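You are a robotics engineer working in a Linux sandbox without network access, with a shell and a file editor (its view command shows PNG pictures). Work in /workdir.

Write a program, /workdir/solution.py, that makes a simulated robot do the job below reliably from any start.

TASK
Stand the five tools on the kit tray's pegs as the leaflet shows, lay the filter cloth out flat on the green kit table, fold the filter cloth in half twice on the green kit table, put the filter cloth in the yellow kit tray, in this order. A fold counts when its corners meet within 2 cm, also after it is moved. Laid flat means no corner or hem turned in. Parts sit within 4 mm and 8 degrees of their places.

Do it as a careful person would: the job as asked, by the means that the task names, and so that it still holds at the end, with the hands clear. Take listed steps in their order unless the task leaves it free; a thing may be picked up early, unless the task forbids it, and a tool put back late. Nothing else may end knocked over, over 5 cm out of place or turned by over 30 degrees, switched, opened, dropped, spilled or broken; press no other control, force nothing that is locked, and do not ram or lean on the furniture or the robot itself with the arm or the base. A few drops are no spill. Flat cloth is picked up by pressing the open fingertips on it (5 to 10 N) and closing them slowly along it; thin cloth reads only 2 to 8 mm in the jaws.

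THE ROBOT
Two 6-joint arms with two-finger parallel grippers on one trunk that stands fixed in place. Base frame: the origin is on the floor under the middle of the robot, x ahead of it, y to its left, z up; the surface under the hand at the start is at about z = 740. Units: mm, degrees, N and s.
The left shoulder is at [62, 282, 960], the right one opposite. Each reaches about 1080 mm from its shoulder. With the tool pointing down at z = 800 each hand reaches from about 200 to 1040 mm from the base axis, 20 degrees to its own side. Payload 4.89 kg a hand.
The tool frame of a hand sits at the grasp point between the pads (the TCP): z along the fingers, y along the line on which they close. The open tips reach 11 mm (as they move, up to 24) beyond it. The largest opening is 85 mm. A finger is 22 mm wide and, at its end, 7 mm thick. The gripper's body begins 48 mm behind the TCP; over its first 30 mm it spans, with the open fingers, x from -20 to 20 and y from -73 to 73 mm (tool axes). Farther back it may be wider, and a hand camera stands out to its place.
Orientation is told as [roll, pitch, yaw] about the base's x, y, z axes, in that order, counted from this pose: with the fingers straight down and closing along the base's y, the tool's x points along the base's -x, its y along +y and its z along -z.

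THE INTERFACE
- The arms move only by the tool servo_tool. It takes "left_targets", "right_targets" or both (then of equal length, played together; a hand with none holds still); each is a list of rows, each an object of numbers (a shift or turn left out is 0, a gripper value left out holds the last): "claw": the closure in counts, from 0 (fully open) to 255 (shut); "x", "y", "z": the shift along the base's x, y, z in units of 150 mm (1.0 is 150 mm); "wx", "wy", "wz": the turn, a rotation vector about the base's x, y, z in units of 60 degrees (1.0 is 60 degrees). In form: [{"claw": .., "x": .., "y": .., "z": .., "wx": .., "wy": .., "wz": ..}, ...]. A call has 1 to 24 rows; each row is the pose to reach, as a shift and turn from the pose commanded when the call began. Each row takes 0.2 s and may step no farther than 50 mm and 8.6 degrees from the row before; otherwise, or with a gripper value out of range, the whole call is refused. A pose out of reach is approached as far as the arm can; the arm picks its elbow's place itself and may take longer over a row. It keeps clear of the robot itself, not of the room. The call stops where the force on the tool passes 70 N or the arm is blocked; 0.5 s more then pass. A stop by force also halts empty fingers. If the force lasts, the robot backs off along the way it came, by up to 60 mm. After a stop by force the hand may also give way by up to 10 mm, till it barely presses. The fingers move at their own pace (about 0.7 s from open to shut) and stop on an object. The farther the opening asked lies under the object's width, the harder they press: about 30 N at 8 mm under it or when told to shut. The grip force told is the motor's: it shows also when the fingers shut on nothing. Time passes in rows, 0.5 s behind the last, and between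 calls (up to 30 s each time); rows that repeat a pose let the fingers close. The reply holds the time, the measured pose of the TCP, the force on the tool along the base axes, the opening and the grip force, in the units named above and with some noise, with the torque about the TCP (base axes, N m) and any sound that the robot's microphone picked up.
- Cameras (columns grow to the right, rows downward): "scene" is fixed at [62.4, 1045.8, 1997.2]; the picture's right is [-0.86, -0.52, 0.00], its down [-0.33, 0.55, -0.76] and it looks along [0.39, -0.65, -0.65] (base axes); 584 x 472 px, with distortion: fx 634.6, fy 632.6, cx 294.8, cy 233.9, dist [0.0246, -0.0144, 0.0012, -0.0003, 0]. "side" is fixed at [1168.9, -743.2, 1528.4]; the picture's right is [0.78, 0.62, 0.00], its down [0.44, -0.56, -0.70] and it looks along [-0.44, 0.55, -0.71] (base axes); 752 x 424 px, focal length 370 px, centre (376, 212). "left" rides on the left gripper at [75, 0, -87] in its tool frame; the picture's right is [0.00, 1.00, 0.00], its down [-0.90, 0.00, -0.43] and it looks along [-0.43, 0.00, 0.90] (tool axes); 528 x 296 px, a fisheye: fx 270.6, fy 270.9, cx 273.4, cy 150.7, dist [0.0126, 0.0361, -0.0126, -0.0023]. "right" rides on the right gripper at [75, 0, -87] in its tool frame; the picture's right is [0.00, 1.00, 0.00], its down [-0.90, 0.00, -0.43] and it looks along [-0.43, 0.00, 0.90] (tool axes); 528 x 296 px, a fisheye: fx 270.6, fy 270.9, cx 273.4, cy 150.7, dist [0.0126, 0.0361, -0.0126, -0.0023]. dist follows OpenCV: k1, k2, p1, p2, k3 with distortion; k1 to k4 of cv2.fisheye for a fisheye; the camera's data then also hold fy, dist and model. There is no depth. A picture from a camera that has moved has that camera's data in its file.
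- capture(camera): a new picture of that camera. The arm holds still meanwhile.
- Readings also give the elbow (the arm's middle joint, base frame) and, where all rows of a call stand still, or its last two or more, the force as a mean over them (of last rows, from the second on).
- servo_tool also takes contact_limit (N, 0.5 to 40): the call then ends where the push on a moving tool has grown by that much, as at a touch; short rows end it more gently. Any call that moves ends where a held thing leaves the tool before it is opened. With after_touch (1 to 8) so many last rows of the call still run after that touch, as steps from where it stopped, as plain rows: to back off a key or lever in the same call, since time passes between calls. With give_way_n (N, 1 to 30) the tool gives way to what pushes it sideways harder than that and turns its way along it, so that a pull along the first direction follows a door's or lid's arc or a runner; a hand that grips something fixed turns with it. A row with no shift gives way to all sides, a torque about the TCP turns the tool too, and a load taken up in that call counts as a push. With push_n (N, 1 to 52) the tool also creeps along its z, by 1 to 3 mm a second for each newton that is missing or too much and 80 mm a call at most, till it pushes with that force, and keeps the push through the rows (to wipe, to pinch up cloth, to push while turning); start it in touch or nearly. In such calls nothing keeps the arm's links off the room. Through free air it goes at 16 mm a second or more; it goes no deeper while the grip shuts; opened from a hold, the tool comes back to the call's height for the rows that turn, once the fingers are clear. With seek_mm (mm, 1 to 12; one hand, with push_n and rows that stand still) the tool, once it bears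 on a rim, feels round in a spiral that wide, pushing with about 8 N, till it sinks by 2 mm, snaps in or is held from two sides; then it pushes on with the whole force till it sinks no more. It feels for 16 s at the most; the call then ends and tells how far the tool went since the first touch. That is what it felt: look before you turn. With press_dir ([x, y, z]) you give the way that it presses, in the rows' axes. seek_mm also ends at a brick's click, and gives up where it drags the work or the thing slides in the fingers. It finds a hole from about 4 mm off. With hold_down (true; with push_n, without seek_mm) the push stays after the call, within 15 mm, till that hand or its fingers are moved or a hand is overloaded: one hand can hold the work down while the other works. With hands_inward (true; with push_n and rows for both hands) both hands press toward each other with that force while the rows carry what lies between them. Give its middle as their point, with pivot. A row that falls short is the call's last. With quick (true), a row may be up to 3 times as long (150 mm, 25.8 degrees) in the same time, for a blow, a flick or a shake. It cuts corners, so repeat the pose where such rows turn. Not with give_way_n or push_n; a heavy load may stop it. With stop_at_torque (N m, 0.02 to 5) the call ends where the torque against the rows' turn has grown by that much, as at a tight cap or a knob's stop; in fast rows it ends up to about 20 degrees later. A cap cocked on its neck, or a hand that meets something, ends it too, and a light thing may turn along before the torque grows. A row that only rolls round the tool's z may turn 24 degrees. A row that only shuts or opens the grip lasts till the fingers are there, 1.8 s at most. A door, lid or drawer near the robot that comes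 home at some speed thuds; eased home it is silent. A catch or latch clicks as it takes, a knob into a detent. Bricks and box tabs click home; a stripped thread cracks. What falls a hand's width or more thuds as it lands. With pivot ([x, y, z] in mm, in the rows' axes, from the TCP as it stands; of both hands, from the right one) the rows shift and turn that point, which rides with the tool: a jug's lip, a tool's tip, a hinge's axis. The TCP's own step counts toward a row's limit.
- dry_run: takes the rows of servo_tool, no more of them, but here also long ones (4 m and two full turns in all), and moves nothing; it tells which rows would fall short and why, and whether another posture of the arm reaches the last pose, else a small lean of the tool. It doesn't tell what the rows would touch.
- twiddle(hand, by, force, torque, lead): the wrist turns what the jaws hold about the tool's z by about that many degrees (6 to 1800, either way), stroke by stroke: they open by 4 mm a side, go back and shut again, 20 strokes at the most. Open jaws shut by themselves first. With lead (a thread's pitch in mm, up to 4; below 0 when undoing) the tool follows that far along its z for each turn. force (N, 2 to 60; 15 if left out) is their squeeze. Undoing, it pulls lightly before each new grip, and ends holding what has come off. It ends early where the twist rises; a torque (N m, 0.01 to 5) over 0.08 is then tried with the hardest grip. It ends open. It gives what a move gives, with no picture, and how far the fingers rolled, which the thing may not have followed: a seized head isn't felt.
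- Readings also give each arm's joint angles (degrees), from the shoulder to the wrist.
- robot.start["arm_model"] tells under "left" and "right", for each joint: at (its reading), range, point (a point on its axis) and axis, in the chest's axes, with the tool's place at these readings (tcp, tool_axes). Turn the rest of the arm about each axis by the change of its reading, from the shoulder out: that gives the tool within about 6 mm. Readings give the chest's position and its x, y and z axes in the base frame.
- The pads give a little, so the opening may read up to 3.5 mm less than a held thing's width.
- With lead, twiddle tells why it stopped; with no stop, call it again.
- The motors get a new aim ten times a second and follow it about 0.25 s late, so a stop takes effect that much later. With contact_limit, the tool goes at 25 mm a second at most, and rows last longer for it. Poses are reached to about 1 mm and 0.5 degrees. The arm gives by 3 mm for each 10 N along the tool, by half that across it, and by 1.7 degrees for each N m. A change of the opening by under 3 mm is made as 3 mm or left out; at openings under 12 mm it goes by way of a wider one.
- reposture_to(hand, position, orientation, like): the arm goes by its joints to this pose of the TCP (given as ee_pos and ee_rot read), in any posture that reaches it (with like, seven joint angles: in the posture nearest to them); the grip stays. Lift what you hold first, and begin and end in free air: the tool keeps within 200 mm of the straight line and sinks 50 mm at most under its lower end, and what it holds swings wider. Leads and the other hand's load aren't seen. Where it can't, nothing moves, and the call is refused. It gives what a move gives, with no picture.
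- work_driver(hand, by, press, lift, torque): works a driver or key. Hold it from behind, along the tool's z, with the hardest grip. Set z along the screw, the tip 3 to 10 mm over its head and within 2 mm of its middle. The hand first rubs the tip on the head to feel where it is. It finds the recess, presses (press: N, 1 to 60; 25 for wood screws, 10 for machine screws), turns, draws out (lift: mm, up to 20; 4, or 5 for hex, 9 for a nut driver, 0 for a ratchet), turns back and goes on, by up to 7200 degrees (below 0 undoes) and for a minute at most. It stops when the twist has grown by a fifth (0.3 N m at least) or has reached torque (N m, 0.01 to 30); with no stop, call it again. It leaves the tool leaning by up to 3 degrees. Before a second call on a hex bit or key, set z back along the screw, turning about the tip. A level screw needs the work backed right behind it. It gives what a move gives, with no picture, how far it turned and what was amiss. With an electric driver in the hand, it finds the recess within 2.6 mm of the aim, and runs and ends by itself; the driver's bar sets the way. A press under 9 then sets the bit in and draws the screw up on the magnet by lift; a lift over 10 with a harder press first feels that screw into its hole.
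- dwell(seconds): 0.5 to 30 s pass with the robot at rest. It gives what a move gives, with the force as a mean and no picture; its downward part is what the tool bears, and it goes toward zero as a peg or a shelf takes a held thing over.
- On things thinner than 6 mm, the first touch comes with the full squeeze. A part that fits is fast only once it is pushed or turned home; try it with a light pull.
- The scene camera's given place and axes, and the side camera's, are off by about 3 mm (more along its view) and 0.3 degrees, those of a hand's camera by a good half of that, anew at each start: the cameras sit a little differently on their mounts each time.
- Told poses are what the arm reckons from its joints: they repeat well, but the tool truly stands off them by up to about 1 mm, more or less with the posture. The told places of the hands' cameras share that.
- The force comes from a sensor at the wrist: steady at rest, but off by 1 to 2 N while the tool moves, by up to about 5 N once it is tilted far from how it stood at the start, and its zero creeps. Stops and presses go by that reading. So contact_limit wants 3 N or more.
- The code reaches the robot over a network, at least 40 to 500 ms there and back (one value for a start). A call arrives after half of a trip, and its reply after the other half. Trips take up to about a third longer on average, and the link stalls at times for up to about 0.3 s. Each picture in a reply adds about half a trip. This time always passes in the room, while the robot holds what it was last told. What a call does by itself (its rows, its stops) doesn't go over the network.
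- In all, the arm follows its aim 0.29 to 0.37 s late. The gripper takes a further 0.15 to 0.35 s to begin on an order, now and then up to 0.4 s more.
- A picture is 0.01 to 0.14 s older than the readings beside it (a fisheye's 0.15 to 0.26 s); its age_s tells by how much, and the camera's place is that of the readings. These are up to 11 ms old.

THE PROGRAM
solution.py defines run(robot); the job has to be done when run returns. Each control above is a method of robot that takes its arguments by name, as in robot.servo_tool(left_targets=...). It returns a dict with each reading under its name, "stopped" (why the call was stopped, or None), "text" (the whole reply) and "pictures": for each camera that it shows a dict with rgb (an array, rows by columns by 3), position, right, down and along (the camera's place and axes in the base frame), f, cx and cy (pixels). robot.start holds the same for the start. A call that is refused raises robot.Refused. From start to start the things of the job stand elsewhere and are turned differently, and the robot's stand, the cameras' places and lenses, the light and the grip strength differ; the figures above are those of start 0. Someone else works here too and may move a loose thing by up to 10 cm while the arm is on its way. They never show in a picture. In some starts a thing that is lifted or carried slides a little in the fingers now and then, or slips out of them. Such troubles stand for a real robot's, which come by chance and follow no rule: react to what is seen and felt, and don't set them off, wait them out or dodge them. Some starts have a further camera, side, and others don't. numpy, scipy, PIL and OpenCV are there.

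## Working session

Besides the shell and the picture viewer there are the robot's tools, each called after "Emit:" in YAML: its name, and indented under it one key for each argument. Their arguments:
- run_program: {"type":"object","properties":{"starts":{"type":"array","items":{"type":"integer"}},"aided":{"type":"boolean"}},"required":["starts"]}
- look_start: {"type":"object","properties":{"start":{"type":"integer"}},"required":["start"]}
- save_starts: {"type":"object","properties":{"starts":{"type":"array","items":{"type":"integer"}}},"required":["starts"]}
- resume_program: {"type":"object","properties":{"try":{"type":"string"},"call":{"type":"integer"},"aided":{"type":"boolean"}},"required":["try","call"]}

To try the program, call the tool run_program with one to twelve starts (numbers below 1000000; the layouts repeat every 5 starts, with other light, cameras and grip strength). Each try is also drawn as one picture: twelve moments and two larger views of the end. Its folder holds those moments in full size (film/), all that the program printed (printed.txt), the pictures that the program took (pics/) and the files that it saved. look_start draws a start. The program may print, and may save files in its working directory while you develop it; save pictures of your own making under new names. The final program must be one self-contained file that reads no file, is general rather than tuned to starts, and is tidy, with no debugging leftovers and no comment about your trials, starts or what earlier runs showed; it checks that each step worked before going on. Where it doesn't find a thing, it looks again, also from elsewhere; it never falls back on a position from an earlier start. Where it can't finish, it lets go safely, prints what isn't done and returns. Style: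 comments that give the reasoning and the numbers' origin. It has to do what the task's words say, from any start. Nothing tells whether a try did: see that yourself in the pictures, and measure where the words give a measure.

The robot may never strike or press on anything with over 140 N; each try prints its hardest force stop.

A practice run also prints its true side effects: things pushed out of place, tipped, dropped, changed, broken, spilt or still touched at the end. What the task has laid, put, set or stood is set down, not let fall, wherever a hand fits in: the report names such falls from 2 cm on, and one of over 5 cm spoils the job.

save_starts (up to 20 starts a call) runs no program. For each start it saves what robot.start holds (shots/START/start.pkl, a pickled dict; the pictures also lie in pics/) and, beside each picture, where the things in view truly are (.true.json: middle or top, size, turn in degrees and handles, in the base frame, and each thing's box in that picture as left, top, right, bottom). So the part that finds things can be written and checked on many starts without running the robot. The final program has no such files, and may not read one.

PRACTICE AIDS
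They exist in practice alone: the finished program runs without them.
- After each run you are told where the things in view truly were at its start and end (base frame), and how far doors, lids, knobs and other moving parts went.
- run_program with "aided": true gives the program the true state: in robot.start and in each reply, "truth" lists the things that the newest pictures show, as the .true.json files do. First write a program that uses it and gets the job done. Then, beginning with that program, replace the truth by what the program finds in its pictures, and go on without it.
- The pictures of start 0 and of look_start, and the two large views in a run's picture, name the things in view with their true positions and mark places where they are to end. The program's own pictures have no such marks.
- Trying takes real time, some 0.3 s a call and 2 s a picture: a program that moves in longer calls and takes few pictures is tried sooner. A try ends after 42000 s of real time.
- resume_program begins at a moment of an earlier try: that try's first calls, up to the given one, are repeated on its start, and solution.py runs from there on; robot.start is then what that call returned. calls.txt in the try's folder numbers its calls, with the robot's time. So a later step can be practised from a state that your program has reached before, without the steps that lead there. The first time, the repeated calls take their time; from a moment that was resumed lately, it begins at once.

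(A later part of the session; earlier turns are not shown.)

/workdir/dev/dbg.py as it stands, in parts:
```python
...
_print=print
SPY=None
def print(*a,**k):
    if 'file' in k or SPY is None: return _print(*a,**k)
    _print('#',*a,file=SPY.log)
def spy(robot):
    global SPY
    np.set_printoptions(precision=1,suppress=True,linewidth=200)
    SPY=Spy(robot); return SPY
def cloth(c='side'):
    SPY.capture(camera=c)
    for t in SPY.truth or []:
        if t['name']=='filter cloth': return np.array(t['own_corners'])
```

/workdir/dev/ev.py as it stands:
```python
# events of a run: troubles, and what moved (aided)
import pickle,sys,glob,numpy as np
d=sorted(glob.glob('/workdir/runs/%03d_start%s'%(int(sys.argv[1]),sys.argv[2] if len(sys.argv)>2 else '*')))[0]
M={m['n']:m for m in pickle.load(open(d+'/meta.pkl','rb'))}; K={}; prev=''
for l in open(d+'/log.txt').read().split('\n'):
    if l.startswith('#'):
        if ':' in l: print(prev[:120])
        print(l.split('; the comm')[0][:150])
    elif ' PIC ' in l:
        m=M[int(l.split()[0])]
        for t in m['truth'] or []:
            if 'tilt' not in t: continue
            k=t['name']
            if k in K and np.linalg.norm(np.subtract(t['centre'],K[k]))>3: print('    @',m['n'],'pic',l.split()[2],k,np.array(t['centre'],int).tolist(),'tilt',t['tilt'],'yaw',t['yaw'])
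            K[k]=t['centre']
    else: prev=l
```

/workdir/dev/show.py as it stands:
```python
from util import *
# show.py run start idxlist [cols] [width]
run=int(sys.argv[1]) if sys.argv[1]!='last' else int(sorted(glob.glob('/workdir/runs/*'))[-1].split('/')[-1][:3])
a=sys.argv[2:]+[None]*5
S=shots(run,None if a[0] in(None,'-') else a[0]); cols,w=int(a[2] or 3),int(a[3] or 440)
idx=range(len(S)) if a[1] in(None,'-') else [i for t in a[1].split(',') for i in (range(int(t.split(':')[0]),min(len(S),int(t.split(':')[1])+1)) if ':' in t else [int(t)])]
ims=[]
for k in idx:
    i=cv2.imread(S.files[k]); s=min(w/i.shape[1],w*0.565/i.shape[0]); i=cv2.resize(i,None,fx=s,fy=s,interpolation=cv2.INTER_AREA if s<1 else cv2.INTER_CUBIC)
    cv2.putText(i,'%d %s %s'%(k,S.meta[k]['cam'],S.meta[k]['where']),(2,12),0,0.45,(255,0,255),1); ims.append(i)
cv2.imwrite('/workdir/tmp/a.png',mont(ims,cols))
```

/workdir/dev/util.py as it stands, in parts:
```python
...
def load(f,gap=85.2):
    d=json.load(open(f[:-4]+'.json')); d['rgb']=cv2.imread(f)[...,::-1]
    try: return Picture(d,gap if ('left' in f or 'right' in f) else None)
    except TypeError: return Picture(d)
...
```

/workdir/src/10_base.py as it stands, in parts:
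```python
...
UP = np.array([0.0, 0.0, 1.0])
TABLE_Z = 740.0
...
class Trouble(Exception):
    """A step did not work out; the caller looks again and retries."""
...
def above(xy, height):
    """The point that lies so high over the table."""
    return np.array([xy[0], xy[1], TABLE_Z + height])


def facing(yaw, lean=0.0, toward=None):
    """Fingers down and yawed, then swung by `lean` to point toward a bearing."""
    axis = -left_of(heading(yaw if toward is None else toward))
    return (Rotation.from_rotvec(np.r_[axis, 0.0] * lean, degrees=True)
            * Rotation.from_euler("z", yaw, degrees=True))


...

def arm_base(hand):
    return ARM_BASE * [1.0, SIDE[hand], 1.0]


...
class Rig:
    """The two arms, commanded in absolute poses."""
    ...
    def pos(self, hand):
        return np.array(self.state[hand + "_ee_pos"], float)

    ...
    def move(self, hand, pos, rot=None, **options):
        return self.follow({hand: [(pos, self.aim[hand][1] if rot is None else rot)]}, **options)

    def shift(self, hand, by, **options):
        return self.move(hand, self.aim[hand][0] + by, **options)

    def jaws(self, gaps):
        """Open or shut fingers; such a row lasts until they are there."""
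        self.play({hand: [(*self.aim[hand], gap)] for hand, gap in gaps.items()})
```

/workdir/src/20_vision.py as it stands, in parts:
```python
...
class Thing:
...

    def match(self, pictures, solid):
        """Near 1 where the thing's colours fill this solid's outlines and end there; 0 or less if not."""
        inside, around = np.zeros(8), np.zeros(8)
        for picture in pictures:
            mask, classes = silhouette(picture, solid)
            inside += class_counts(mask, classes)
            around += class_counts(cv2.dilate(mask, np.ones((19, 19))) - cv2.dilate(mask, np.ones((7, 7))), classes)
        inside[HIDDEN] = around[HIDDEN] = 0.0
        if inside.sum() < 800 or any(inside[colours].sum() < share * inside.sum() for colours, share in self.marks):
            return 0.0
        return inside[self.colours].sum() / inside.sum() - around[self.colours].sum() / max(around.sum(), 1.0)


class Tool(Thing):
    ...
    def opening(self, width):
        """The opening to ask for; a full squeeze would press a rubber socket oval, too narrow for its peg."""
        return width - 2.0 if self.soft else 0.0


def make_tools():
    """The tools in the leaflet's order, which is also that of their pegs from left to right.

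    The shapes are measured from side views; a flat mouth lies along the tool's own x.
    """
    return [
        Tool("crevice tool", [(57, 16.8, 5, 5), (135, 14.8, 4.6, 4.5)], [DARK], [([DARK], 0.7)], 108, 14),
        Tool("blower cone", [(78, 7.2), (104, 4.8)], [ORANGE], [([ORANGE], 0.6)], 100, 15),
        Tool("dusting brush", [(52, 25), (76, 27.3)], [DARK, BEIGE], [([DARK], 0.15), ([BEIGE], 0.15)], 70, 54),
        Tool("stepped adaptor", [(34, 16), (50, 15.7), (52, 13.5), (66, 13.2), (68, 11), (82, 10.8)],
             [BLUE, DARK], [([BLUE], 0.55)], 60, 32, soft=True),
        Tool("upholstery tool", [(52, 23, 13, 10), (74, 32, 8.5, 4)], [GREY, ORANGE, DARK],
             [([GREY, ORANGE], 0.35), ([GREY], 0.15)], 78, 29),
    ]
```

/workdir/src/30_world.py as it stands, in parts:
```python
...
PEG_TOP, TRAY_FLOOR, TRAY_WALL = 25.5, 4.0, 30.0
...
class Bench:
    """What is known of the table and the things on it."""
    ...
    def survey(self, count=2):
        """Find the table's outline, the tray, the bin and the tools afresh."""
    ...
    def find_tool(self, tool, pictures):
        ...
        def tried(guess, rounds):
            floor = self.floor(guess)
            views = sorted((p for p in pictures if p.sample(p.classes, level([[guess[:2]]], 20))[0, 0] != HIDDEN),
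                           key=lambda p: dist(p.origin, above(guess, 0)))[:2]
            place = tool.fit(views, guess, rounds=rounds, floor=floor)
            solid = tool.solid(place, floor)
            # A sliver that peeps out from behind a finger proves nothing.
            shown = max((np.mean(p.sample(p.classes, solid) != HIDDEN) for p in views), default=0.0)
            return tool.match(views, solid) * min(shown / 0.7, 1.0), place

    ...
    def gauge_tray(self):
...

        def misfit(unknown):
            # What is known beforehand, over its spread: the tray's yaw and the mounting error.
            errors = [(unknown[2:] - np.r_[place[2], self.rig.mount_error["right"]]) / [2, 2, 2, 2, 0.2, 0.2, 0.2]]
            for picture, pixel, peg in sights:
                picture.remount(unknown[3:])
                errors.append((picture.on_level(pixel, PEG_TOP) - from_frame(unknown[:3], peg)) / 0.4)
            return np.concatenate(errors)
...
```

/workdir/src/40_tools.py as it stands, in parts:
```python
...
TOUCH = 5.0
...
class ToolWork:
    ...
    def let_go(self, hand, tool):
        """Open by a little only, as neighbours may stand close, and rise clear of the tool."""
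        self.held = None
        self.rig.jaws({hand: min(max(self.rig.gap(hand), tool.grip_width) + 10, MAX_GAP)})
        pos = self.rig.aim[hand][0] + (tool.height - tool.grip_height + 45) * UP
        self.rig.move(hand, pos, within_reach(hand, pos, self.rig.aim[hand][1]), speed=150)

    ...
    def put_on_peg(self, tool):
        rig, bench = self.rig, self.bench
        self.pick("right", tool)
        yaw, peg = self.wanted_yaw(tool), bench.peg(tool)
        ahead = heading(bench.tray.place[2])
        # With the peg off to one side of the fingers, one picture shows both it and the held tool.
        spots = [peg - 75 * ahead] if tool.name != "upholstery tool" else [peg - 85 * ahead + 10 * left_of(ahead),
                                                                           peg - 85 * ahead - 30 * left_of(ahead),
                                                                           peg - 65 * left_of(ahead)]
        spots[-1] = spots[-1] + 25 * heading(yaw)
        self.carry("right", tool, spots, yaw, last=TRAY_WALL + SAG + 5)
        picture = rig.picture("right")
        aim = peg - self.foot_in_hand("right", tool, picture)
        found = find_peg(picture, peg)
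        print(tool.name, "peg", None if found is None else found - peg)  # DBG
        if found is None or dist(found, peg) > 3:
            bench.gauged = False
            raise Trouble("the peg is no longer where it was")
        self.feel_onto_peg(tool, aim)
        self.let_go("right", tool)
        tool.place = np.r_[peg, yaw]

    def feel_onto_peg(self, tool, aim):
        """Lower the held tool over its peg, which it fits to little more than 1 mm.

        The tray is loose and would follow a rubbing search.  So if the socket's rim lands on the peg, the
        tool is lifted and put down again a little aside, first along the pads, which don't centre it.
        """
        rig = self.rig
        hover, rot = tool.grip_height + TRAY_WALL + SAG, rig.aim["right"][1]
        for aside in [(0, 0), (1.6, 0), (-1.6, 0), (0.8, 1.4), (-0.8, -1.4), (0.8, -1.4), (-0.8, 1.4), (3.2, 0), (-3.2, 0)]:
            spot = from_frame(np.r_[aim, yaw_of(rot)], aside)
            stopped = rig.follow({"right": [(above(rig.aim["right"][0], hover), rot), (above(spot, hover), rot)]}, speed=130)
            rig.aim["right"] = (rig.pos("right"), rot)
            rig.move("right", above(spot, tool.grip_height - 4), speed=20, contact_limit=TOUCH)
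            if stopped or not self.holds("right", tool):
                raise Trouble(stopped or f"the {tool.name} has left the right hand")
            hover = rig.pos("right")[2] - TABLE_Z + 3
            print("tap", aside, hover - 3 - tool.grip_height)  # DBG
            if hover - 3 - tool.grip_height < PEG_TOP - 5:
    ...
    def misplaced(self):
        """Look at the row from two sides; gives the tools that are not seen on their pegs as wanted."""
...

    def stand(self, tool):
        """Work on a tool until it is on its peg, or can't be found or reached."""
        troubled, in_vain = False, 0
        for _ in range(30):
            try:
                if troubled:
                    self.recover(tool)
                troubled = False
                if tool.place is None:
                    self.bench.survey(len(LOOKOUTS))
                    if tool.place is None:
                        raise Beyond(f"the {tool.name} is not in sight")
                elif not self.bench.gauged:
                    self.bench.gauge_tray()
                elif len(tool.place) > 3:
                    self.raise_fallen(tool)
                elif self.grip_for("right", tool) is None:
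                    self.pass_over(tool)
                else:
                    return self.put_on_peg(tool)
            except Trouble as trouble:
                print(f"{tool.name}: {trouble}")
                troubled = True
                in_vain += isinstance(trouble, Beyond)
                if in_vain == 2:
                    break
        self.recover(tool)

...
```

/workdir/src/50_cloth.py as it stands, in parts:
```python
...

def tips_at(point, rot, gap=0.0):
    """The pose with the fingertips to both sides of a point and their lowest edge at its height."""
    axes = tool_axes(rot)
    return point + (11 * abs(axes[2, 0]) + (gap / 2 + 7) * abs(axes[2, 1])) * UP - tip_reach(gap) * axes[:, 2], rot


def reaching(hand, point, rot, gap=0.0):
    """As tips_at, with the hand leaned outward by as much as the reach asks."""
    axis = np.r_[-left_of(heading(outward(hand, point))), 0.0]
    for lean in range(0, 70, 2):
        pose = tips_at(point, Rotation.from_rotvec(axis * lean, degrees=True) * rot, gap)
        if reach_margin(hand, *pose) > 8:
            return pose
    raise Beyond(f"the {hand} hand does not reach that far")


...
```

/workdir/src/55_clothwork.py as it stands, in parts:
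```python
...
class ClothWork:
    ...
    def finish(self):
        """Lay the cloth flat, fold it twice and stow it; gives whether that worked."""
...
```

View /workdir/tmp/a.png

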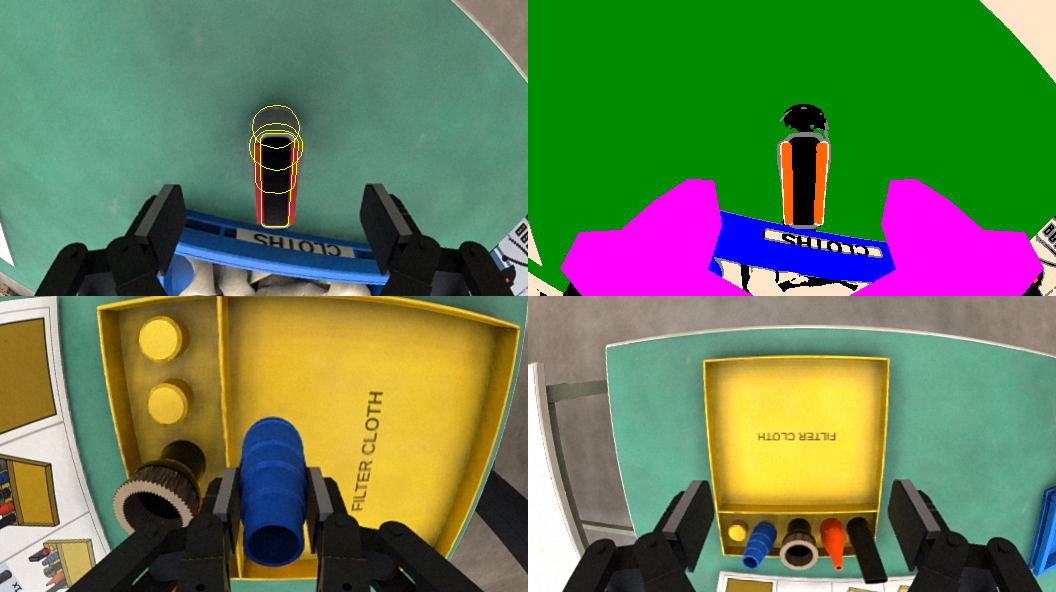

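```bash
cd /workdir && python3 - <<'E'
p='/workdir/src/20_vision.py'; s=open(p).read()
s=s.replace("    def match(self, pictures, solid):","    def match(self, pictures, solid, marks=()):")
s=s.replace("for colours, share in self.marks):","for colours, share in marks):")
s=s.replace("return width - 2.0 if self.soft else 0.0","return width - 2.7 if self.soft else 0.0")
s=s.replace("60, 32, soft=True","60, 34, soft=True")
open(p,'w').write(s)
p='/workdir/src/30_world.py'; s=open(p).read()
s=s.replace("tool.match(views, solid) * min","tool.match(views, solid, tool.marks) * min")
s=s.replace('''            # What is known beforehand, over its spread: the tray's yaw and the mounting error.
            errors = [(unknown[2:] - np.r_[place[2], self.rig.mount_error["right"]]) / [2, 2, 2, 2, 0.2, 0.2, 0.2]]
''','''            errors = [(unknown[2:] - np.r_[place[2], known]) / spread]
''')
s=s.replace('''
        def misfit(unknown):''','''        # How far the tray's yaw and the mounting error may be off; the latter, once found, stays as it is.
        known = self.rig.mount_error["right"]
        spread = np.r_[2.0, np.repeat([2.0, 0.2], 3) * (0.1 if known.any() else 1.0)]

        def misfit(unknown):''')
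open(p,'w').write(s)
p='/workdir/src/50_cloth.py'; s=open(p).read()
a=s.index("def tips_at"); b=s.index("def reaching")
f=s[a:b]; s=s[:a]+s[b:]; open(p,'w').write(s)
p='/workdir/src/10_base.py'; s=open(p).read()
s=s.replace("def arm_base(hand):",f+"def arm_base(hand):"); open(p,'w').write(s)
p='/workdir/src/40_tools.py'; s=open(p).read()
s=s.replace('''        self.feel_onto_peg(tool, aim)
        self.let_go("right", tool)
        tool.place = np.r_[peg, yaw]
''','''        self.feel_onto_peg(tool, aim)
        doubtful = tool.soft or rig.pos("right")[2] > TABLE_Z + TRAY_FLOOR + tool.grip_height + 2
        self.let_go("right", tool)
        tool.place = np.r_[peg, yaw]
        if doubtful:
            self.press_home(tool)

    def press_home(self, tool):
        """Push a tool down on its peg with the fingertips, which also tells whether it is seated."""
        rig = self.rig
        gap = max(2 * tool.rings[-1, :, 1].max() - 16, 0.0)
        seated, rot = tips_at(above(tool.place, TRAY_FLOOR + tool.height), facing(tool.place[2]), gap)
        rig.move("right", seated + (PEG_TOP + 3) * UP, rot)
        rig.jaws({"right": gap})
        rig.move("right", seated - 6 * UP, speed=20, contact_limit=2 * TOUCH)
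        proud = rig.pos("right")[2] - seated[2]
        print("proud", proud)  # DBG
        rig.shift("right", 25 * UP)
        if proud > 3:
            raise Trouble(f"the {tool.name} sticks on its peg")
''')
s=s.replace("    def stand(self, tool):\n        \"\"\"Work on a tool until it is on its peg, or can't be found or reached.\"\"\"\n        troubled, in_vain = False, 0\n        for _ in range(30):","    def stand(self, tool):\n        \"\"\"Work on a tool until it is on its peg, or can't be found or reached.\"\"\"\n        troubled, in_vain = False, 0\n        for _ in range(24):")
open(p,'w').write(s)
p='/workdir/dev/dbg.py'; s=open(p).read()
s=s.replace('''    _print('#',*a,file=SPY.log)
''','''    _print('#',*a,file=SPY.log)
    if len(a)==1 and ':' in str(a[0]):
        SEEN[a[0]]+=1
        if SEEN[a[0]]>=REPEAT: raise SystemError('repeated '+a[0])
SEEN=collections.Counter(); REPEAT=3
def setup(robot,tray,mount,survey=True):
    rig=Rig(spy(robot)); bench=Bench(rig); bench.tray.place=np.array(tray,float); bench.gauged=True
    rig.mount_error['right']=np.array(mount,float)
    if survey: bench.survey()
    return rig,bench
''')
open(p,'w').write(s)
import pickle
print(pickle.load(open('/workdir/runs/024_start5/meta.pkl','rb'))[20]['mount'].round(2).tolist(),file=open('/workdir/tmp/m5','w'))
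E
cat tmp/m5
dev/mk.sh <<E
LIMIT=2000
def run(robot):
    rig,bench=setup(robot,(805.6,-425.4,0.1),$(cat tmp/m5)); tw=ToolWork(bench)
    for t in bench.tools[3:]: tw.stand(t)
    w=tw.misplaced(); _print([t.name for t in w])
    if not w: ClothWork(bench).finish()
E
```

```text
[0.3, 1.67, 0.31, 0.1, -0.14, -0.05]
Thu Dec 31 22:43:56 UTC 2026
```

Emit:
resume_program:
  try: "runs/024_start5"
  call: 79
  aided: true

```text
start 5: the program crashed; ended at 599 s after 195 calls; force stops 0; side effects: wk cloth is still touched; picture: runs/027_start5/film.png
truly, at the start (base frame, mm): crevice tool middle [763.0, 327.0, 807.0], turned -56.0 degrees; blower cone middle [661.0, 285.0, 792.0], turned -100.0 degrees; dusting brush middle [749.0, 252.0, 778.0], turned -87.0 degrees; stepped adaptor middle [661.0, 145.0, 781.0], turned -68.0 degrees; upholstery tool middle [760.0, 167.0, 777.0], turned -64.0 degrees; filter cloth middle [940.0, 253.0, 772.0], its own corners [[887.0, 219.0, 749.0], [941.0, 145.0, 749.0], [999.0, 251.0, 765.0], [958.0, 372.0, 774.0]], 19% lying open; green kit table top [965.0, -100.0, 740.0], turned -90.0 degrees; yellow kit tray top [762.0, -425.0, 744.0], turned -90.0 degrees
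truly, at the end (base frame, mm): crevice tool middle [917.0, -325.0, 811.0], turned -89.0 degrees; blower cone middle [918.0, -369.0, 796.0], turned -95.0 degrees; dusting brush middle [918.0, -423.0, 782.0], turned -12.0 degrees; stepped adaptor middle [918.0, -477.0, 785.0], turned 23.0 degrees; upholstery tool middle [919.0, -523.0, 781.0], turned -90.0 degrees; filter cloth middle [702.0, -92.0, 752.0], its own corners [[731.0, -126.0, 741.0], [691.0, -249.0, 741.0], [745.0, -43.0, 741.0], [689.0, 111.0, 741.0]], 52% lying open; green kit table top [965.0, -100.0, 740.0], turned -90.0 degrees; yellow kit tray top [762.0, -426.0, 744.0], turned -90.0 degrees; kit tray middle [805.0, -426.0, 755.0], turned -90.0 degrees; tool kit leaflet middle [1130.0, -370.0, 873.0], turned -94.0 degrees
[]
Traceback (most recent call last):
  File "solution.py", line 1947, in run
    if not w: ClothWork(bench).finish()
              ~~~~~~~~~~~~~~~~~~~~~~~^^
  File "solution.py", line 1806, in finish
    if self.advance():
       ~~~~~~~~~~~~^^
  File "solution.py", line 1784, in advance
    self.open_roughly()
    ~~~~~~~~~~~~~~~~~^^
  File "solution.py", line 1616, in open_roughly
    self.take_diagonal()
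    ~~~~~~~~~~~~~~~~~~^^
  File "solution.py", line 1601, in take_diagonal
    outline = self.look(OTHER[hand], [end + (25, -370 * SIDE[hand])], 230)
  File "solution.py", line 1493, in look
    self.bench.travel({hand: pose}, 0.0)
    ~~~~~~~~~~~~~~~~~^^^^^^^^^^^^^^^^^^^
  File "solution.py", line 631, in travel
    stopped = self.rig.follow({hand: self.route(hand, *goal, lowest) for hand, goal in goals.items()}, gap=gap)
  File "solution.py", line 214, in follow
    return self.play(rows, **options)
           ~~~~~~~~~^^^^^^^^^^^^^^^^^
  File "solution.py", line 183, in play
    self.state = self.robot.servo_tool(**targets, **options)
                 ~~~~~~~~~~~~~~~~~~~~~^^^^^^^^^^^^^^^^^^^^^^
  File "solution.py", line 1862, in servo_tool
    if time.time()-T0>LIMIT: raise SystemError('dev time limit')
                             ^^^^^^^^^^^^^^^^^^^^^^^^^^^^^^^^^^^
SystemError: dev time limit
```

```bash
cd /workdir && cat runs/027*/log.txt | grep -v look_over | cut -c1-190 | tail -90
```

```text
# tail Tip(point=array([691.5,   9.5]), way=np.float64(-101.32128829183063), flaw=np.float64(67.85097769458132)) 320.97741353559445
116 t406/846 jaws<release L [709.7,330.8,35.0] [0,0,0] F[0,0,1] g54.9/0
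117 t407/850 rise<release L [708.7,329.7,103.9] [0,0,0] F[-1,0,1] g54.9/0
118 t409/853 park<take_diagonal L [580.0,459.9,249.5] [0,0,0] F[0,0,1] g54.9/0
119 t411/856 take_corners<take_diagonal R [695.8,33.7,71.3] [0,0,-11] F[0,1,1] g85.3/0
120 PIC 27 right take_corners<take_diagonal [[692,11,1],[595,75,28],[809,306,2],[714,195,1]] 0.39 30.0
# right corner Tip(point=array([691.5,   9.5]), way=np.float64(-101.32128829183063), flaw=np.float64(67.85097769458132)) -> Tip(point=array([692. ,  10.8]), way=np.float64(-101.3212882918306
121 t413/862 pinch<take_corners R [698.8,44.4,29.0] [0,0,-11] F[1,1,0] g40.3/0
122 t417/876 pinch<take_corners R [702.8,64.2,26.4] [0,0,-11] F[1,-2,8] g1.6/41
123 t420/907 lead<touch_down R [705.8,206.4,468.2] [20,-20,-3] F[0,1,0] g1.3/41
124 t426/940 lead<touch_down R [713.4,-258.3,34.2] [0,0,0] F[0,2,2] g1.3/41
125 t428/949 look<take_diagonal L [738.4,110.7,229.6] [0,10,0] F[0,0,1] g0.0/33
126 PIC 28 left look<take_diagonal [[835,-221,10],[676,-208,1],[721,73,10],[692,79,1]] 0.49 45.0
# tail Tip(point=array([688.,  94.]), way=np.float64(96.47656528124843), flaw=np.float64(241.05195151304707)) 353.0847553557157
127 t431/960 jaws<release R [713.4,-258.2,33.9] [0,0,0] F[-1,1,0] g54.3/0
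128 t432/965 rise<release R [714.4,-258.6,104.2] [0,0,0] F[0,1,0] g54.9/0
129 t435/968 park<take_diagonal R [599.9,-520.7,250.0] [0,0,0] F[0,0,0] g54.9/0
130 t437/970 take_corners<take_diagonal L [690.7,68.4,71.9] [0,0,6] F[0,0,2] g85.3/0
131 PIC 29 left take_corners<take_diagonal [[835,-221,10],[677,-208,1],[721,73,9],[692,78,1]] 0.49 45.0
# left corner Tip(point=array([688.,  94.]), way=np.float64(96.47656528124843), flaw=np.float64(241.05195151304707)) -> Tip(point=array([693. , 105.5]), way=np.float64(95.47656528124843), fl
132 t439/976 pinch<take_corners L [696.0,70.6,29.4] [0,0,5] F[0,0,1] g39.5/0
133 t443/993 pinch<take_corners L [698.8,51.2,26.7] [0,0,5] F[-1,1,7] g2.9/41
134 t448/1012 lead<touch_down L [705.3,-206.1,468.8] [-20,-20,4] F[0,-2,1] g2.9/41
135 t453/1034 lead<touch_down L [714.4,330.8,34.6] [0,0,0] F[0,0,2] g2.9/41
136 t457/1053 look<take_diagonal R [739.0,-41.1,230.1] [0,10,0] F[0,1,-1] g0.0/33
137 PIC 30 right look<take_diagonal [[837,40,7],[755,2,3],[736,330,22],[735,327,1]] 0.52 30.0
# tail Tip(point=array([659.5,  -6.8]), way=np.float64(-126.52975595467866), flaw=np.float64(64.86104320164549)) 341.1316644640307
138 t460/1070 jaws<release L [714.2,330.2,34.6] [0,0,0] F[0,0,2] g55.1/0
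139 t461/1077 rise<release L [713.6,330.4,103.8] [0,0,0] F[0,0,2] g55.1/0
140 t463/1083 park<take_diagonal L [579.9,460.3,250.4] [0,0,0] F[0,0,2] g55.1/0
141 t466/1088 take_corners<take_diagonal R [674.4,13.5,71.4] [0,0,-37] F[1,0,0] g85.3/0
142 PIC 31 right take_corners<take_diagonal [[837,40,7],[755,2,3],[736,343,18],[730,327,1]] 0.53 26.0
# right corner Tip(point=array([659.5,  -6.8]), way=np.float64(-126.52975595467866), flaw=np.float64(64.86104320164549)) -> Tip(point=array([660.5,  -9.5]), way=np.float64(-127.5297559546786
143 t469/1099 pinch<take_corners R [681.4,17.8,29.1] [0,0,-38] F[-1,0,0] g39.5/0
144 t472/1124 pinch<take_corners R [694.0,34.1,26.5] [1,0,-38] F[0,-1,9] g2.3/41
145 t477/1159 lead<touch_down R [706.1,206.1,468.4] [20,-20,-3] F[0,0,0] g2.3/40
146 t482/1195 lead<touch_down R [713.0,-258.4,33.7] [0,0,0] F[0,1,0] g2.3/41
147 t485/1223 look<take_diagonal L [739.2,113.2,229.7] [0,10,0] F[-1,0,1] g0.0/33
148 PIC 32 left look<take_diagonal [[841,-188,7],[746,-182,3],[673,43,6],[644,54,1]] 0.43 34.0
# tail Tip(point=array([624.8,  59. ]), way=np.float64(107.4960253751169), flaw=np.float64(264.8748492107733)) 329.44585986314945
149 t488/1242 jaws<release R [713.4,-258.5,33.2] [0,0,0] F[0,1,1] g54.9/0
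150 t489/1247 rise<release R [713.4,-258.5,103.2] [0,0,0] F[0,0,0] g54.9/0
151 t492/1251 park<take_diagonal R [599.1,-520.3,250.0] [0,0,0] F[0,1,0] g54.9/0
152 t495/1256 take_corners<take_diagonal L [633.1,36.1,71.0] [0,0,18] F[-1,0,2] g85.3/0
153 PIC 33 left take_corners<take_diagonal [[841,-188,7],[747,-182,5],[673,43,5],[644,54,1]] 0.44 34.0
# left corner Tip(point=array([624.8,  59. ]), way=np.float64(107.4960253751169), flaw=np.float64(264.8748492107733)) -> Tip(point=array([629.8,  61.5]), way=np.float64(107.4960253751169), f
154 t497/1266 pinch<take_corners L [640.5,29.3,29.0] [0,0,18] F[0,0,2] g40.3/0
155 t501/1290 pinch<take_corners L [647.1,10.1,26.1] [0,0,18] F[-1,1,8] g3.6/41
156 t505/1323 lead<touch_down L [705.1,-205.6,470.2] [-20,-19,3] F[-1,-1,0] g3.1/41
157 t510/1367 lead<touch_down L [714.5,329.8,32.7] [0,0,0] F[0,0,2] g3.1/41
158 t515/1404 look<take_diagonal R [738.5,-40.2,230.1] [0,10,0] F[-1,0,-1] g0.0/33
159 PIC 34 right look<take_diagonal [[875,118,23],[670,-2,1],[695,128,1],[710,340,1]] 0.67 30.0
# tail Tip(point=array([672., -18.]), way=np.float64(-88.4527489254212), flaw=np.float64(487.4495526309762)) 350.5253200554847
160 t517/1419 jaws<release L [714.5,330.3,33.0] [0,0,0] F[0,0,2] g55.6/0
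161 t518/1422 rise<release L [714.4,330.2,102.7] [0,0,0] F[0,0,1] g55.6/0
162 t520/1426 park<take_diagonal L [579.8,460.2,248.6] [0,0,0] F[0,0,0] g55.6/0
163 t522/1430 take_corners<take_diagonal R [670.5,6.3,71.4] [0,0,1] F[0,1,1] g85.3/0
164 PIC 35 right take_corners<take_diagonal [[875,118,23],[670,-2,1],[695,128,1],[698,364,1]] 0.68 30.0
# right corner Tip(point=array([672., -18.]), way=np.float64(-88.4527489254212), flaw=np.float64(487.4495526309762)) -> Tip(point=array([692., -20.]), way=np.float64(-63.952748925421204), fl
165 t525/1443 pinch<take_corners R [676.5,10.8,29.3] [0,0,26] F[0,0,1] g40.0/0
166 t529/1474 pinch<take_corners R [668.6,29.9,29.0] [-1,0,26] F[0,-2,11] g2.9/41
# filter cloth: the cloth does not hang out to its full length
167 t532/1504 unpinch<recover R [677.4,9.8,23.6] [0,0,26] F[-1,2,2] g43.9/0
168 t533/1511 rise<unpinch R [677.1,9.3,76.9] [0,0,26] F[0,0,0] g43.9/0
175 t547/1547 look<overview L [704.4,78.0,269.3] [0,10,0] F[-1,0,2] g0.0/33 R [600.1,-519.1,250.1] [0,0,0] F[0,0,0] g0.0/33
176 PIC 40 left look<overview [[875,117,22],[658,-1,1],[694,127,1],[698,364,1]] 0.68 29.0
177 t550/1558 look<overview L [704.1,236.4,269.6] [0,10,0] F[0,0,1] g0.0/33
178 PIC 41 left look<overview [[875,117,22],[658,-1,1],[694,127,1],[698,364,1]] 0.68 29.0
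# folds 0 excess [-59.7  -2.1] fill 0.772 flaws [15685, 615, 1090, 374] [688.  158.4 123.8]
# edges []
179 t553/1570 take_corners<take_anywhere L [699.3,344.1,69.9] [0,0,22] F[-1,0,1] g85.3/0
180 PIC 42 left take_corners<take_anywhere [[875,117,22],[658,-1,1],[694,127,1],[698,364,1]] 0.68 29.0
# left corner Tip(point=array([690. , 368.2]), way=np.float64(111.95884440082686), flaw=np.float64(141.2736276143139)) -> Tip(point=array([690.5, 366.8]), way=np.float64(116.45884440082686),
181 t556/1586 pinch<take_corners L [706.0,335.7,28.3] [0,0,26] F[0,0,1] g40.0/0
182 t560/1632 pinch<take_corners L [715.1,318.2,26.3] [0,0,27] F[-1,1,7] g3.1/11
183 t566/1704 lead<touch_down L [705.7,-205.7,469.4] [-20,-20,3] F[-1,-1,0] g3.1/10
184 t571/1766 lead<touch_down L [714.2,330.1,34.2] [0,0,0] F[0,0,2] g3.1/10
185 t576/1816 look<take_diagonal R [739.4,-40.6,230.2] [0,10,0] F[1,1,-1] g0.0/33
186 PIC 43 right look<take_diagonal [[874,121,22],[657,2,1],[713,166,1],[729,315,4]] 0.67 33.0
# tail Tip(point=array([676., -18.]), way=np.float64(-70.70182726053677), flaw=np.float64(477.18087512648214)) 350.06856471268594
187 t578/1841 jaws<release L [714.2,329.9,34.2] [0,0,0] F[-1,0,1] g55.1/0
188 t579/1847 rise<release L [713.3,329.9,103.3] [0,0,0] F[0,0,1] g55.1/0
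189 t581/1854 park<take_diagonal L [579.9,460.2,249.5] [0,0,0] F[-1,0,1] g55.1/0
190 t584/1860 take_corners<take_diagonal R [667.7,5.8,70.2] [0,0,19] F[0,0,0] g85.3/0
191 PIC 44 right take_corners<take_diagonal [[874,121,22],[657,2,1],[713,166,1],[730,317,4]] 0.67 37.0
# right corner Tip(point=array([676., -18.]), way=np.float64(-70.70182726053677), flaw=np.float64(477.18087512648214)) -> Tip(point=array([676., -20.]), way=np.float64(-70.70182726053677), f
192 t586/1873 pinch<take_corners R [664.4,13.3,29.4] [0,0,19] F[0,0,0] g40.0/0
193 t590/1909 pinch<take_corners R [658.9,31.7,26.3] [0,0,19] F[0,-1,8] g2.1/41
194 t594/1956 lead<touch_down R [703.9,207.4,468.8] [21,-20,-4] F[0,0,0] g2.1/41
195 t599/2010 lead<touch_down R [713.8,-258.8,32.8] [0,0,0] F[0,1,1] g2.1/40
```

```bash
cd /workdir && python3 dev/ev.py 27 | cut -c1-130 | sed -n '1,/tail/p'; grep -E "^(9[6-9]|10[0-9]|11[0-5]) " runs/027*/log.txt | grep -v look_over| cut -c1-150; python3 dev/show.py 27 - 26,28,30,32,34,43 3 440
```

```text
13 t197/113 carry<put_on_peg R [761.8,-207.7,77.4] [0,0,88] F[1,1,0] g30.7/0 stopped in row 18 (right hand): the held th
# stepped adaptor: stopped in row 18 (right hand): the held thing left the tool
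    @ 19 pic 5 stepped adaptor [805, -69, 759] tilt 98 yaw -9.0
18 t206/148 pick<put_on_peg R [779.7,-79.7,114.7] [0,0,86] F[0,0,1] g85.3/0
# stepped adaptor: the stepped adaptor is no longer where it was
    @ 41 pic 12 stepped adaptor [720, -121, 781] tilt 0 yaw 11.0
    @ 49 pic 15 stepped adaptor [843, -452, 830] tilt 0 yaw 20.0
# stepped adaptor seat [-0.2 -2. ] 0.9738621000450653
# stepped adaptor peg [-0.1 -0.9]
# tap (0, 0) 22.899999999999977
# tap (1.6, 0) 22.600000000000023
# tap (-1.6, 0) 22.0
# tap (0.8, 1.4) 21.0
# tap (-0.8, -1.4) 22.200000000000045
# tap (0.8, -1.4) 22.899999999999977
# tap (-0.8, 1.4) 19.899999999999977
# proud 0.4075576297822181
    @ 71 pic 16 stepped adaptor [918, -477, 785] tilt 0 yaw 22.0
    @ 77 pic 17 upholstery tool [944, -588, 827] tilt 0 yaw -90.0
# upholstery tool seat [0.2 8.5] 0.6224908521373615
76 t322/577 carry<put_on_peg R [943.8,-587.9,128.3] [0,-5,0] F[1,1,0] g31.2/41
# upholstery tool: the upholstery tool hangs askew in the right hand
    @ 84 pic 18 upholstery tool [780, -79, 777] tilt 0 yaw -89.0
    @ 90 pic 19 upholstery tool [943, -587, 827] tilt 0 yaw -89.0
# upholstery tool seat [ 0. -4.] 0.6910838075860479
# upholstery tool peg [-0.4 -1.3]
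# tap (0, 0) 10.399999999999977
# proud 0.19585553688966684
    @ 100 pic 20 upholstery tool [918, -522, 781] tilt 0 yaw -90.0
# crevice tool [-1.5  0.9 -0.8] 0.8452943787997306
# blower cone [-1.5  1.2  0. ] 0.8671916012693888
# dusting brush [-1.9  0.8  0. ] 0.9200465888434224
# stepped adaptor [-1.9 -0.1  0. ] 0.7474324616604877
# upholstery tool [-1.5 -1.8  5.6] 0.7349996349786978
# tail Tip(point=array([691.5,   9.5]), way=np.float64(-101.32128829183063), flaw=np.float64(67.85097769458132)) 320.9774135355944
96 t362/685 jaws<press_home R [918.8,-522.3,130.2] [0,0,0] F[0,1,0] g0.0/33
97 t365/697 press_home<put_on_peg R [919.0,-522.2,101.9] [0,0,0] F[1,0,2] g0.0/33 stopped in row 9 (right hand): TOUCH
98 t366/701 press_home<put_on_peg R [918.8,-522.0,126.0] [0,0,0] F[1,0,0] g0.0/33
99 t368/703 misplaced R [880.1,-485.5,199.5] [0,0,0] F[0,1,0] g79.3/0
100 PIC 20 right misplaced [[887,219,9],[941,145,9],[999,251,25],[958,372,34]] 0.19 88.0
101 t370/708 misplaced R [880.0,-365.6,199.9] [0,0,0] F[0,1,0] g85.3/0
102 PIC 21 right misplaced [[887,219,9],[941,145,9],[999,251,25],[958,372,34]] 0.19 88.0
109 t382/734 take_heap<advance L [918.3,299.6,123.8] [0,0,-8] F[0,0,1] g52.5/0 R [599.6,-519.5,249.6] [0,0,0] F[1,0,0] g52.0/0
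110 t385/743 take_heap<advance L [918.0,299.7,64.3] [0,0,-8] F[0,-1,1] g52.5/0
111 t387/752 jaws<take_heap L [918.0,299.7,63.9] [0,0,-8] F[0,0,1] g2.1/41
112 t393/780 lead<touch_down L [701.3,-205.2,471.6] [-20,-20,3] F[-1,-1,0] g2.1/41
113 t398/806 lead<touch_down L [709.6,330.4,36.2] [0,0,0] F[-1,-1,7] g2.1/41
114 t402/828 look<take_diagonal R [733.4,-39.9,229.7] [0,10,0] F[0,0,1] g0.0/33
115 PIC 26 right look<take_diagonal [[692,10,1],[598,73,30],[805,310,2],[714,194,1]] 0.36 40.0
```

View /workdir/tmp/a.png

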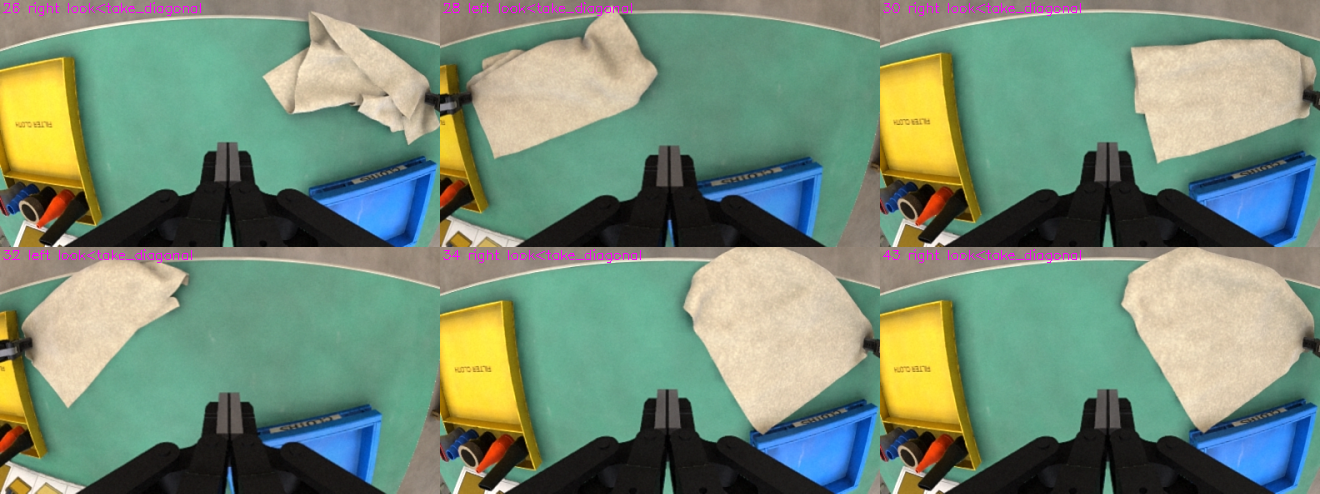

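```bash
cd /workdir; grep -E "^(9|1[0-7]|5[0-9]|6[0-9]|9[1-5]) " runs/027*/log.txt | grep -v PIC | cut -c1-120; sed -n '178,184p' runs/027*/calls.txt | cut -c1-120
```

```text
10 t188/80 pick<put_on_peg R [661.5,146.0,110.6] [0,0,73] F[0,1,0] g55.9/0
11 t190/88 pick<put_on_peg R [661.9,146.6,60.2] [0,0,73] F[-1,0,0] g55.9/0
12 t192/93 jaws<pick R [661.9,146.7,60.6] [0,0,73] F[-1,0,1] g32.5/4
13 t197/113 carry<put_on_peg R [761.8,-207.7,77.4] [0,0,88] F[1,1,0] g30.7/0 stopped in row 18 (right hand): the held th
14 t199/122 carry<set_down R [780.4,-79.9,81.8] [0,0,88] F[-1,0,1] g30.7/0
15 t201/130 set_down<recover R [780.7,-80.3,60.6] [0,0,88] F[0,1,0] g30.7/0 stopped in row 6 (right hand): TOUCH
16 t203/136 jaws<let_go R [779.8,-79.9,61.2] [0,0,88] F[0,1,1] g43.9/0
17 t204/142 let_go<set_down R [779.8,-80.0,127.9] [0,0,88] F[0,0,-1] g43.9/0
50 t272/408 feel_onto_peg<put_on_peg R [917.2,-475.9,105.6] [0,0,90] F[1,0,1] g31.7/4
51 t275/423 feel_onto_peg<put_on_peg R [918.4,-476.6,82.9] [0,0,90] F[0,1,1] g33.5/10 stopped in row 8 (right hand): TOU
52 t276/430 feel_onto_peg<put_on_peg R [919.3,-474.9,87.0] [0,0,90] F[0,1,0] g31.7/4
53 t278/440 feel_onto_peg<put_on_peg R [918.9,-474.8,82.6] [0,0,90] F[0,1,0] g32.0/6 stopped in row 3 (right hand): TOUC
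54 t279/447 feel_onto_peg<put_on_peg R [918.5,-478.2,86.0] [0,0,90] F[0,1,-1] g32.0/5
55 t280/456 feel_onto_peg<put_on_peg R [918.5,-478.3,82.0] [0,0,90] F[0,0,1] g31.7/4 stopped in row 3 (right hand): TOUC
56 t282/462 feel_onto_peg<put_on_peg R [917.6,-475.7,85.1] [0,0,90] F[0,1,0] g31.7/4
57 t283/471 feel_onto_peg<put_on_peg R [917.6,-475.7,81.0] [0,0,90] F[1,1,1] g31.7/4 stopped in row 4 (right hand): TOUC
58 t285/478 feel_onto_peg<put_on_peg R [919.4,-477.7,84.3] [0,0,90] F[0,0,0] g31.7/4
59 t286/484 feel_onto_peg<put_on_peg R [919.6,-476.7,82.2] [0,0,90] F[1,0,0] g31.7/6 stopped in row 3 (right hand): TOUC
60 t287/488 feel_onto_peg<put_on_peg R [920.3,-476.2,85.1] [0,0,90] F[1,0,0] g31.7/4
61 t289/493 feel_onto_peg<put_on_peg R [919.9,-476.0,82.9] [0,0,90] F[1,0,0] g32.0/4 stopped in row 3 (right hand): TOUC
62 t290/497 feel_onto_peg<put_on_peg R [918.0,-477.7,85.1] [0,0,90] F[0,1,0] g31.7/4
63 t292/502 feel_onto_peg<put_on_peg R [917.9,-477.3,79.9] [0,0,90] F[0,1,0] g34.1/11 stopped in row 4 (right hand): TOU
64 t293/507 jaws<let_go R [917.9,-477.4,80.0] [0,0,90] F[0,1,0] g44.5/0
65 t295/511 let_go<put_on_peg R [917.5,-477.3,147.1] [0,0,90] F[0,1,0] g44.5/0
66 t296/513 press_home<put_on_peg R [917.8,-476.3,138.7] [0,0,90] F[1,0,1] g44.5/0
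67 t297/516 jaws<press_home R [917.8,-476.4,138.8] [0,0,90] F[0,0,2] g4.7/0
68 t300/524 press_home<put_on_peg R [918.4,-476.5,110.3] [0,0,90] F[0,0,2] g4.7/0 stopped in row 9 (right hand): TOUCH
69 t301/527 press_home<put_on_peg R [918.0,-476.6,134.1] [0,0,90] F[0,0,0] g4.7/0
91 t353/659 feel_onto_peg<put_on_peg R [918.8,-523.0,122.5] [0,0,0] F[0,1,0] g27.6/41
92 t356/671 feel_onto_peg<put_on_peg R [919.3,-522.4,88.4] [0,0,0] F[1,0,1] g27.6/41 stopped in row 12 (right hand): TOU
93 t358/675 jaws<let_go R [919.3,-522.4,88.4] [0,0,0] F[1,0,0] g39.5/0
94 t359/678 let_go<put_on_peg R [919.2,-522.3,128.6] [0,0,0] F[0,1,0] g39.5/0
95 t360/681 press_home<put_on_peg R [918.8,-522.2,130.1] [0,0,0] F[0,0,0] g39.5/0
178 367.5 s servo_tool
179 367.8 s capture
180 369.7 s servo_tool
181 370.1 s capture
182 373.8 s servo_tool
183 374.1 s capture
184 374.6 s capture
```

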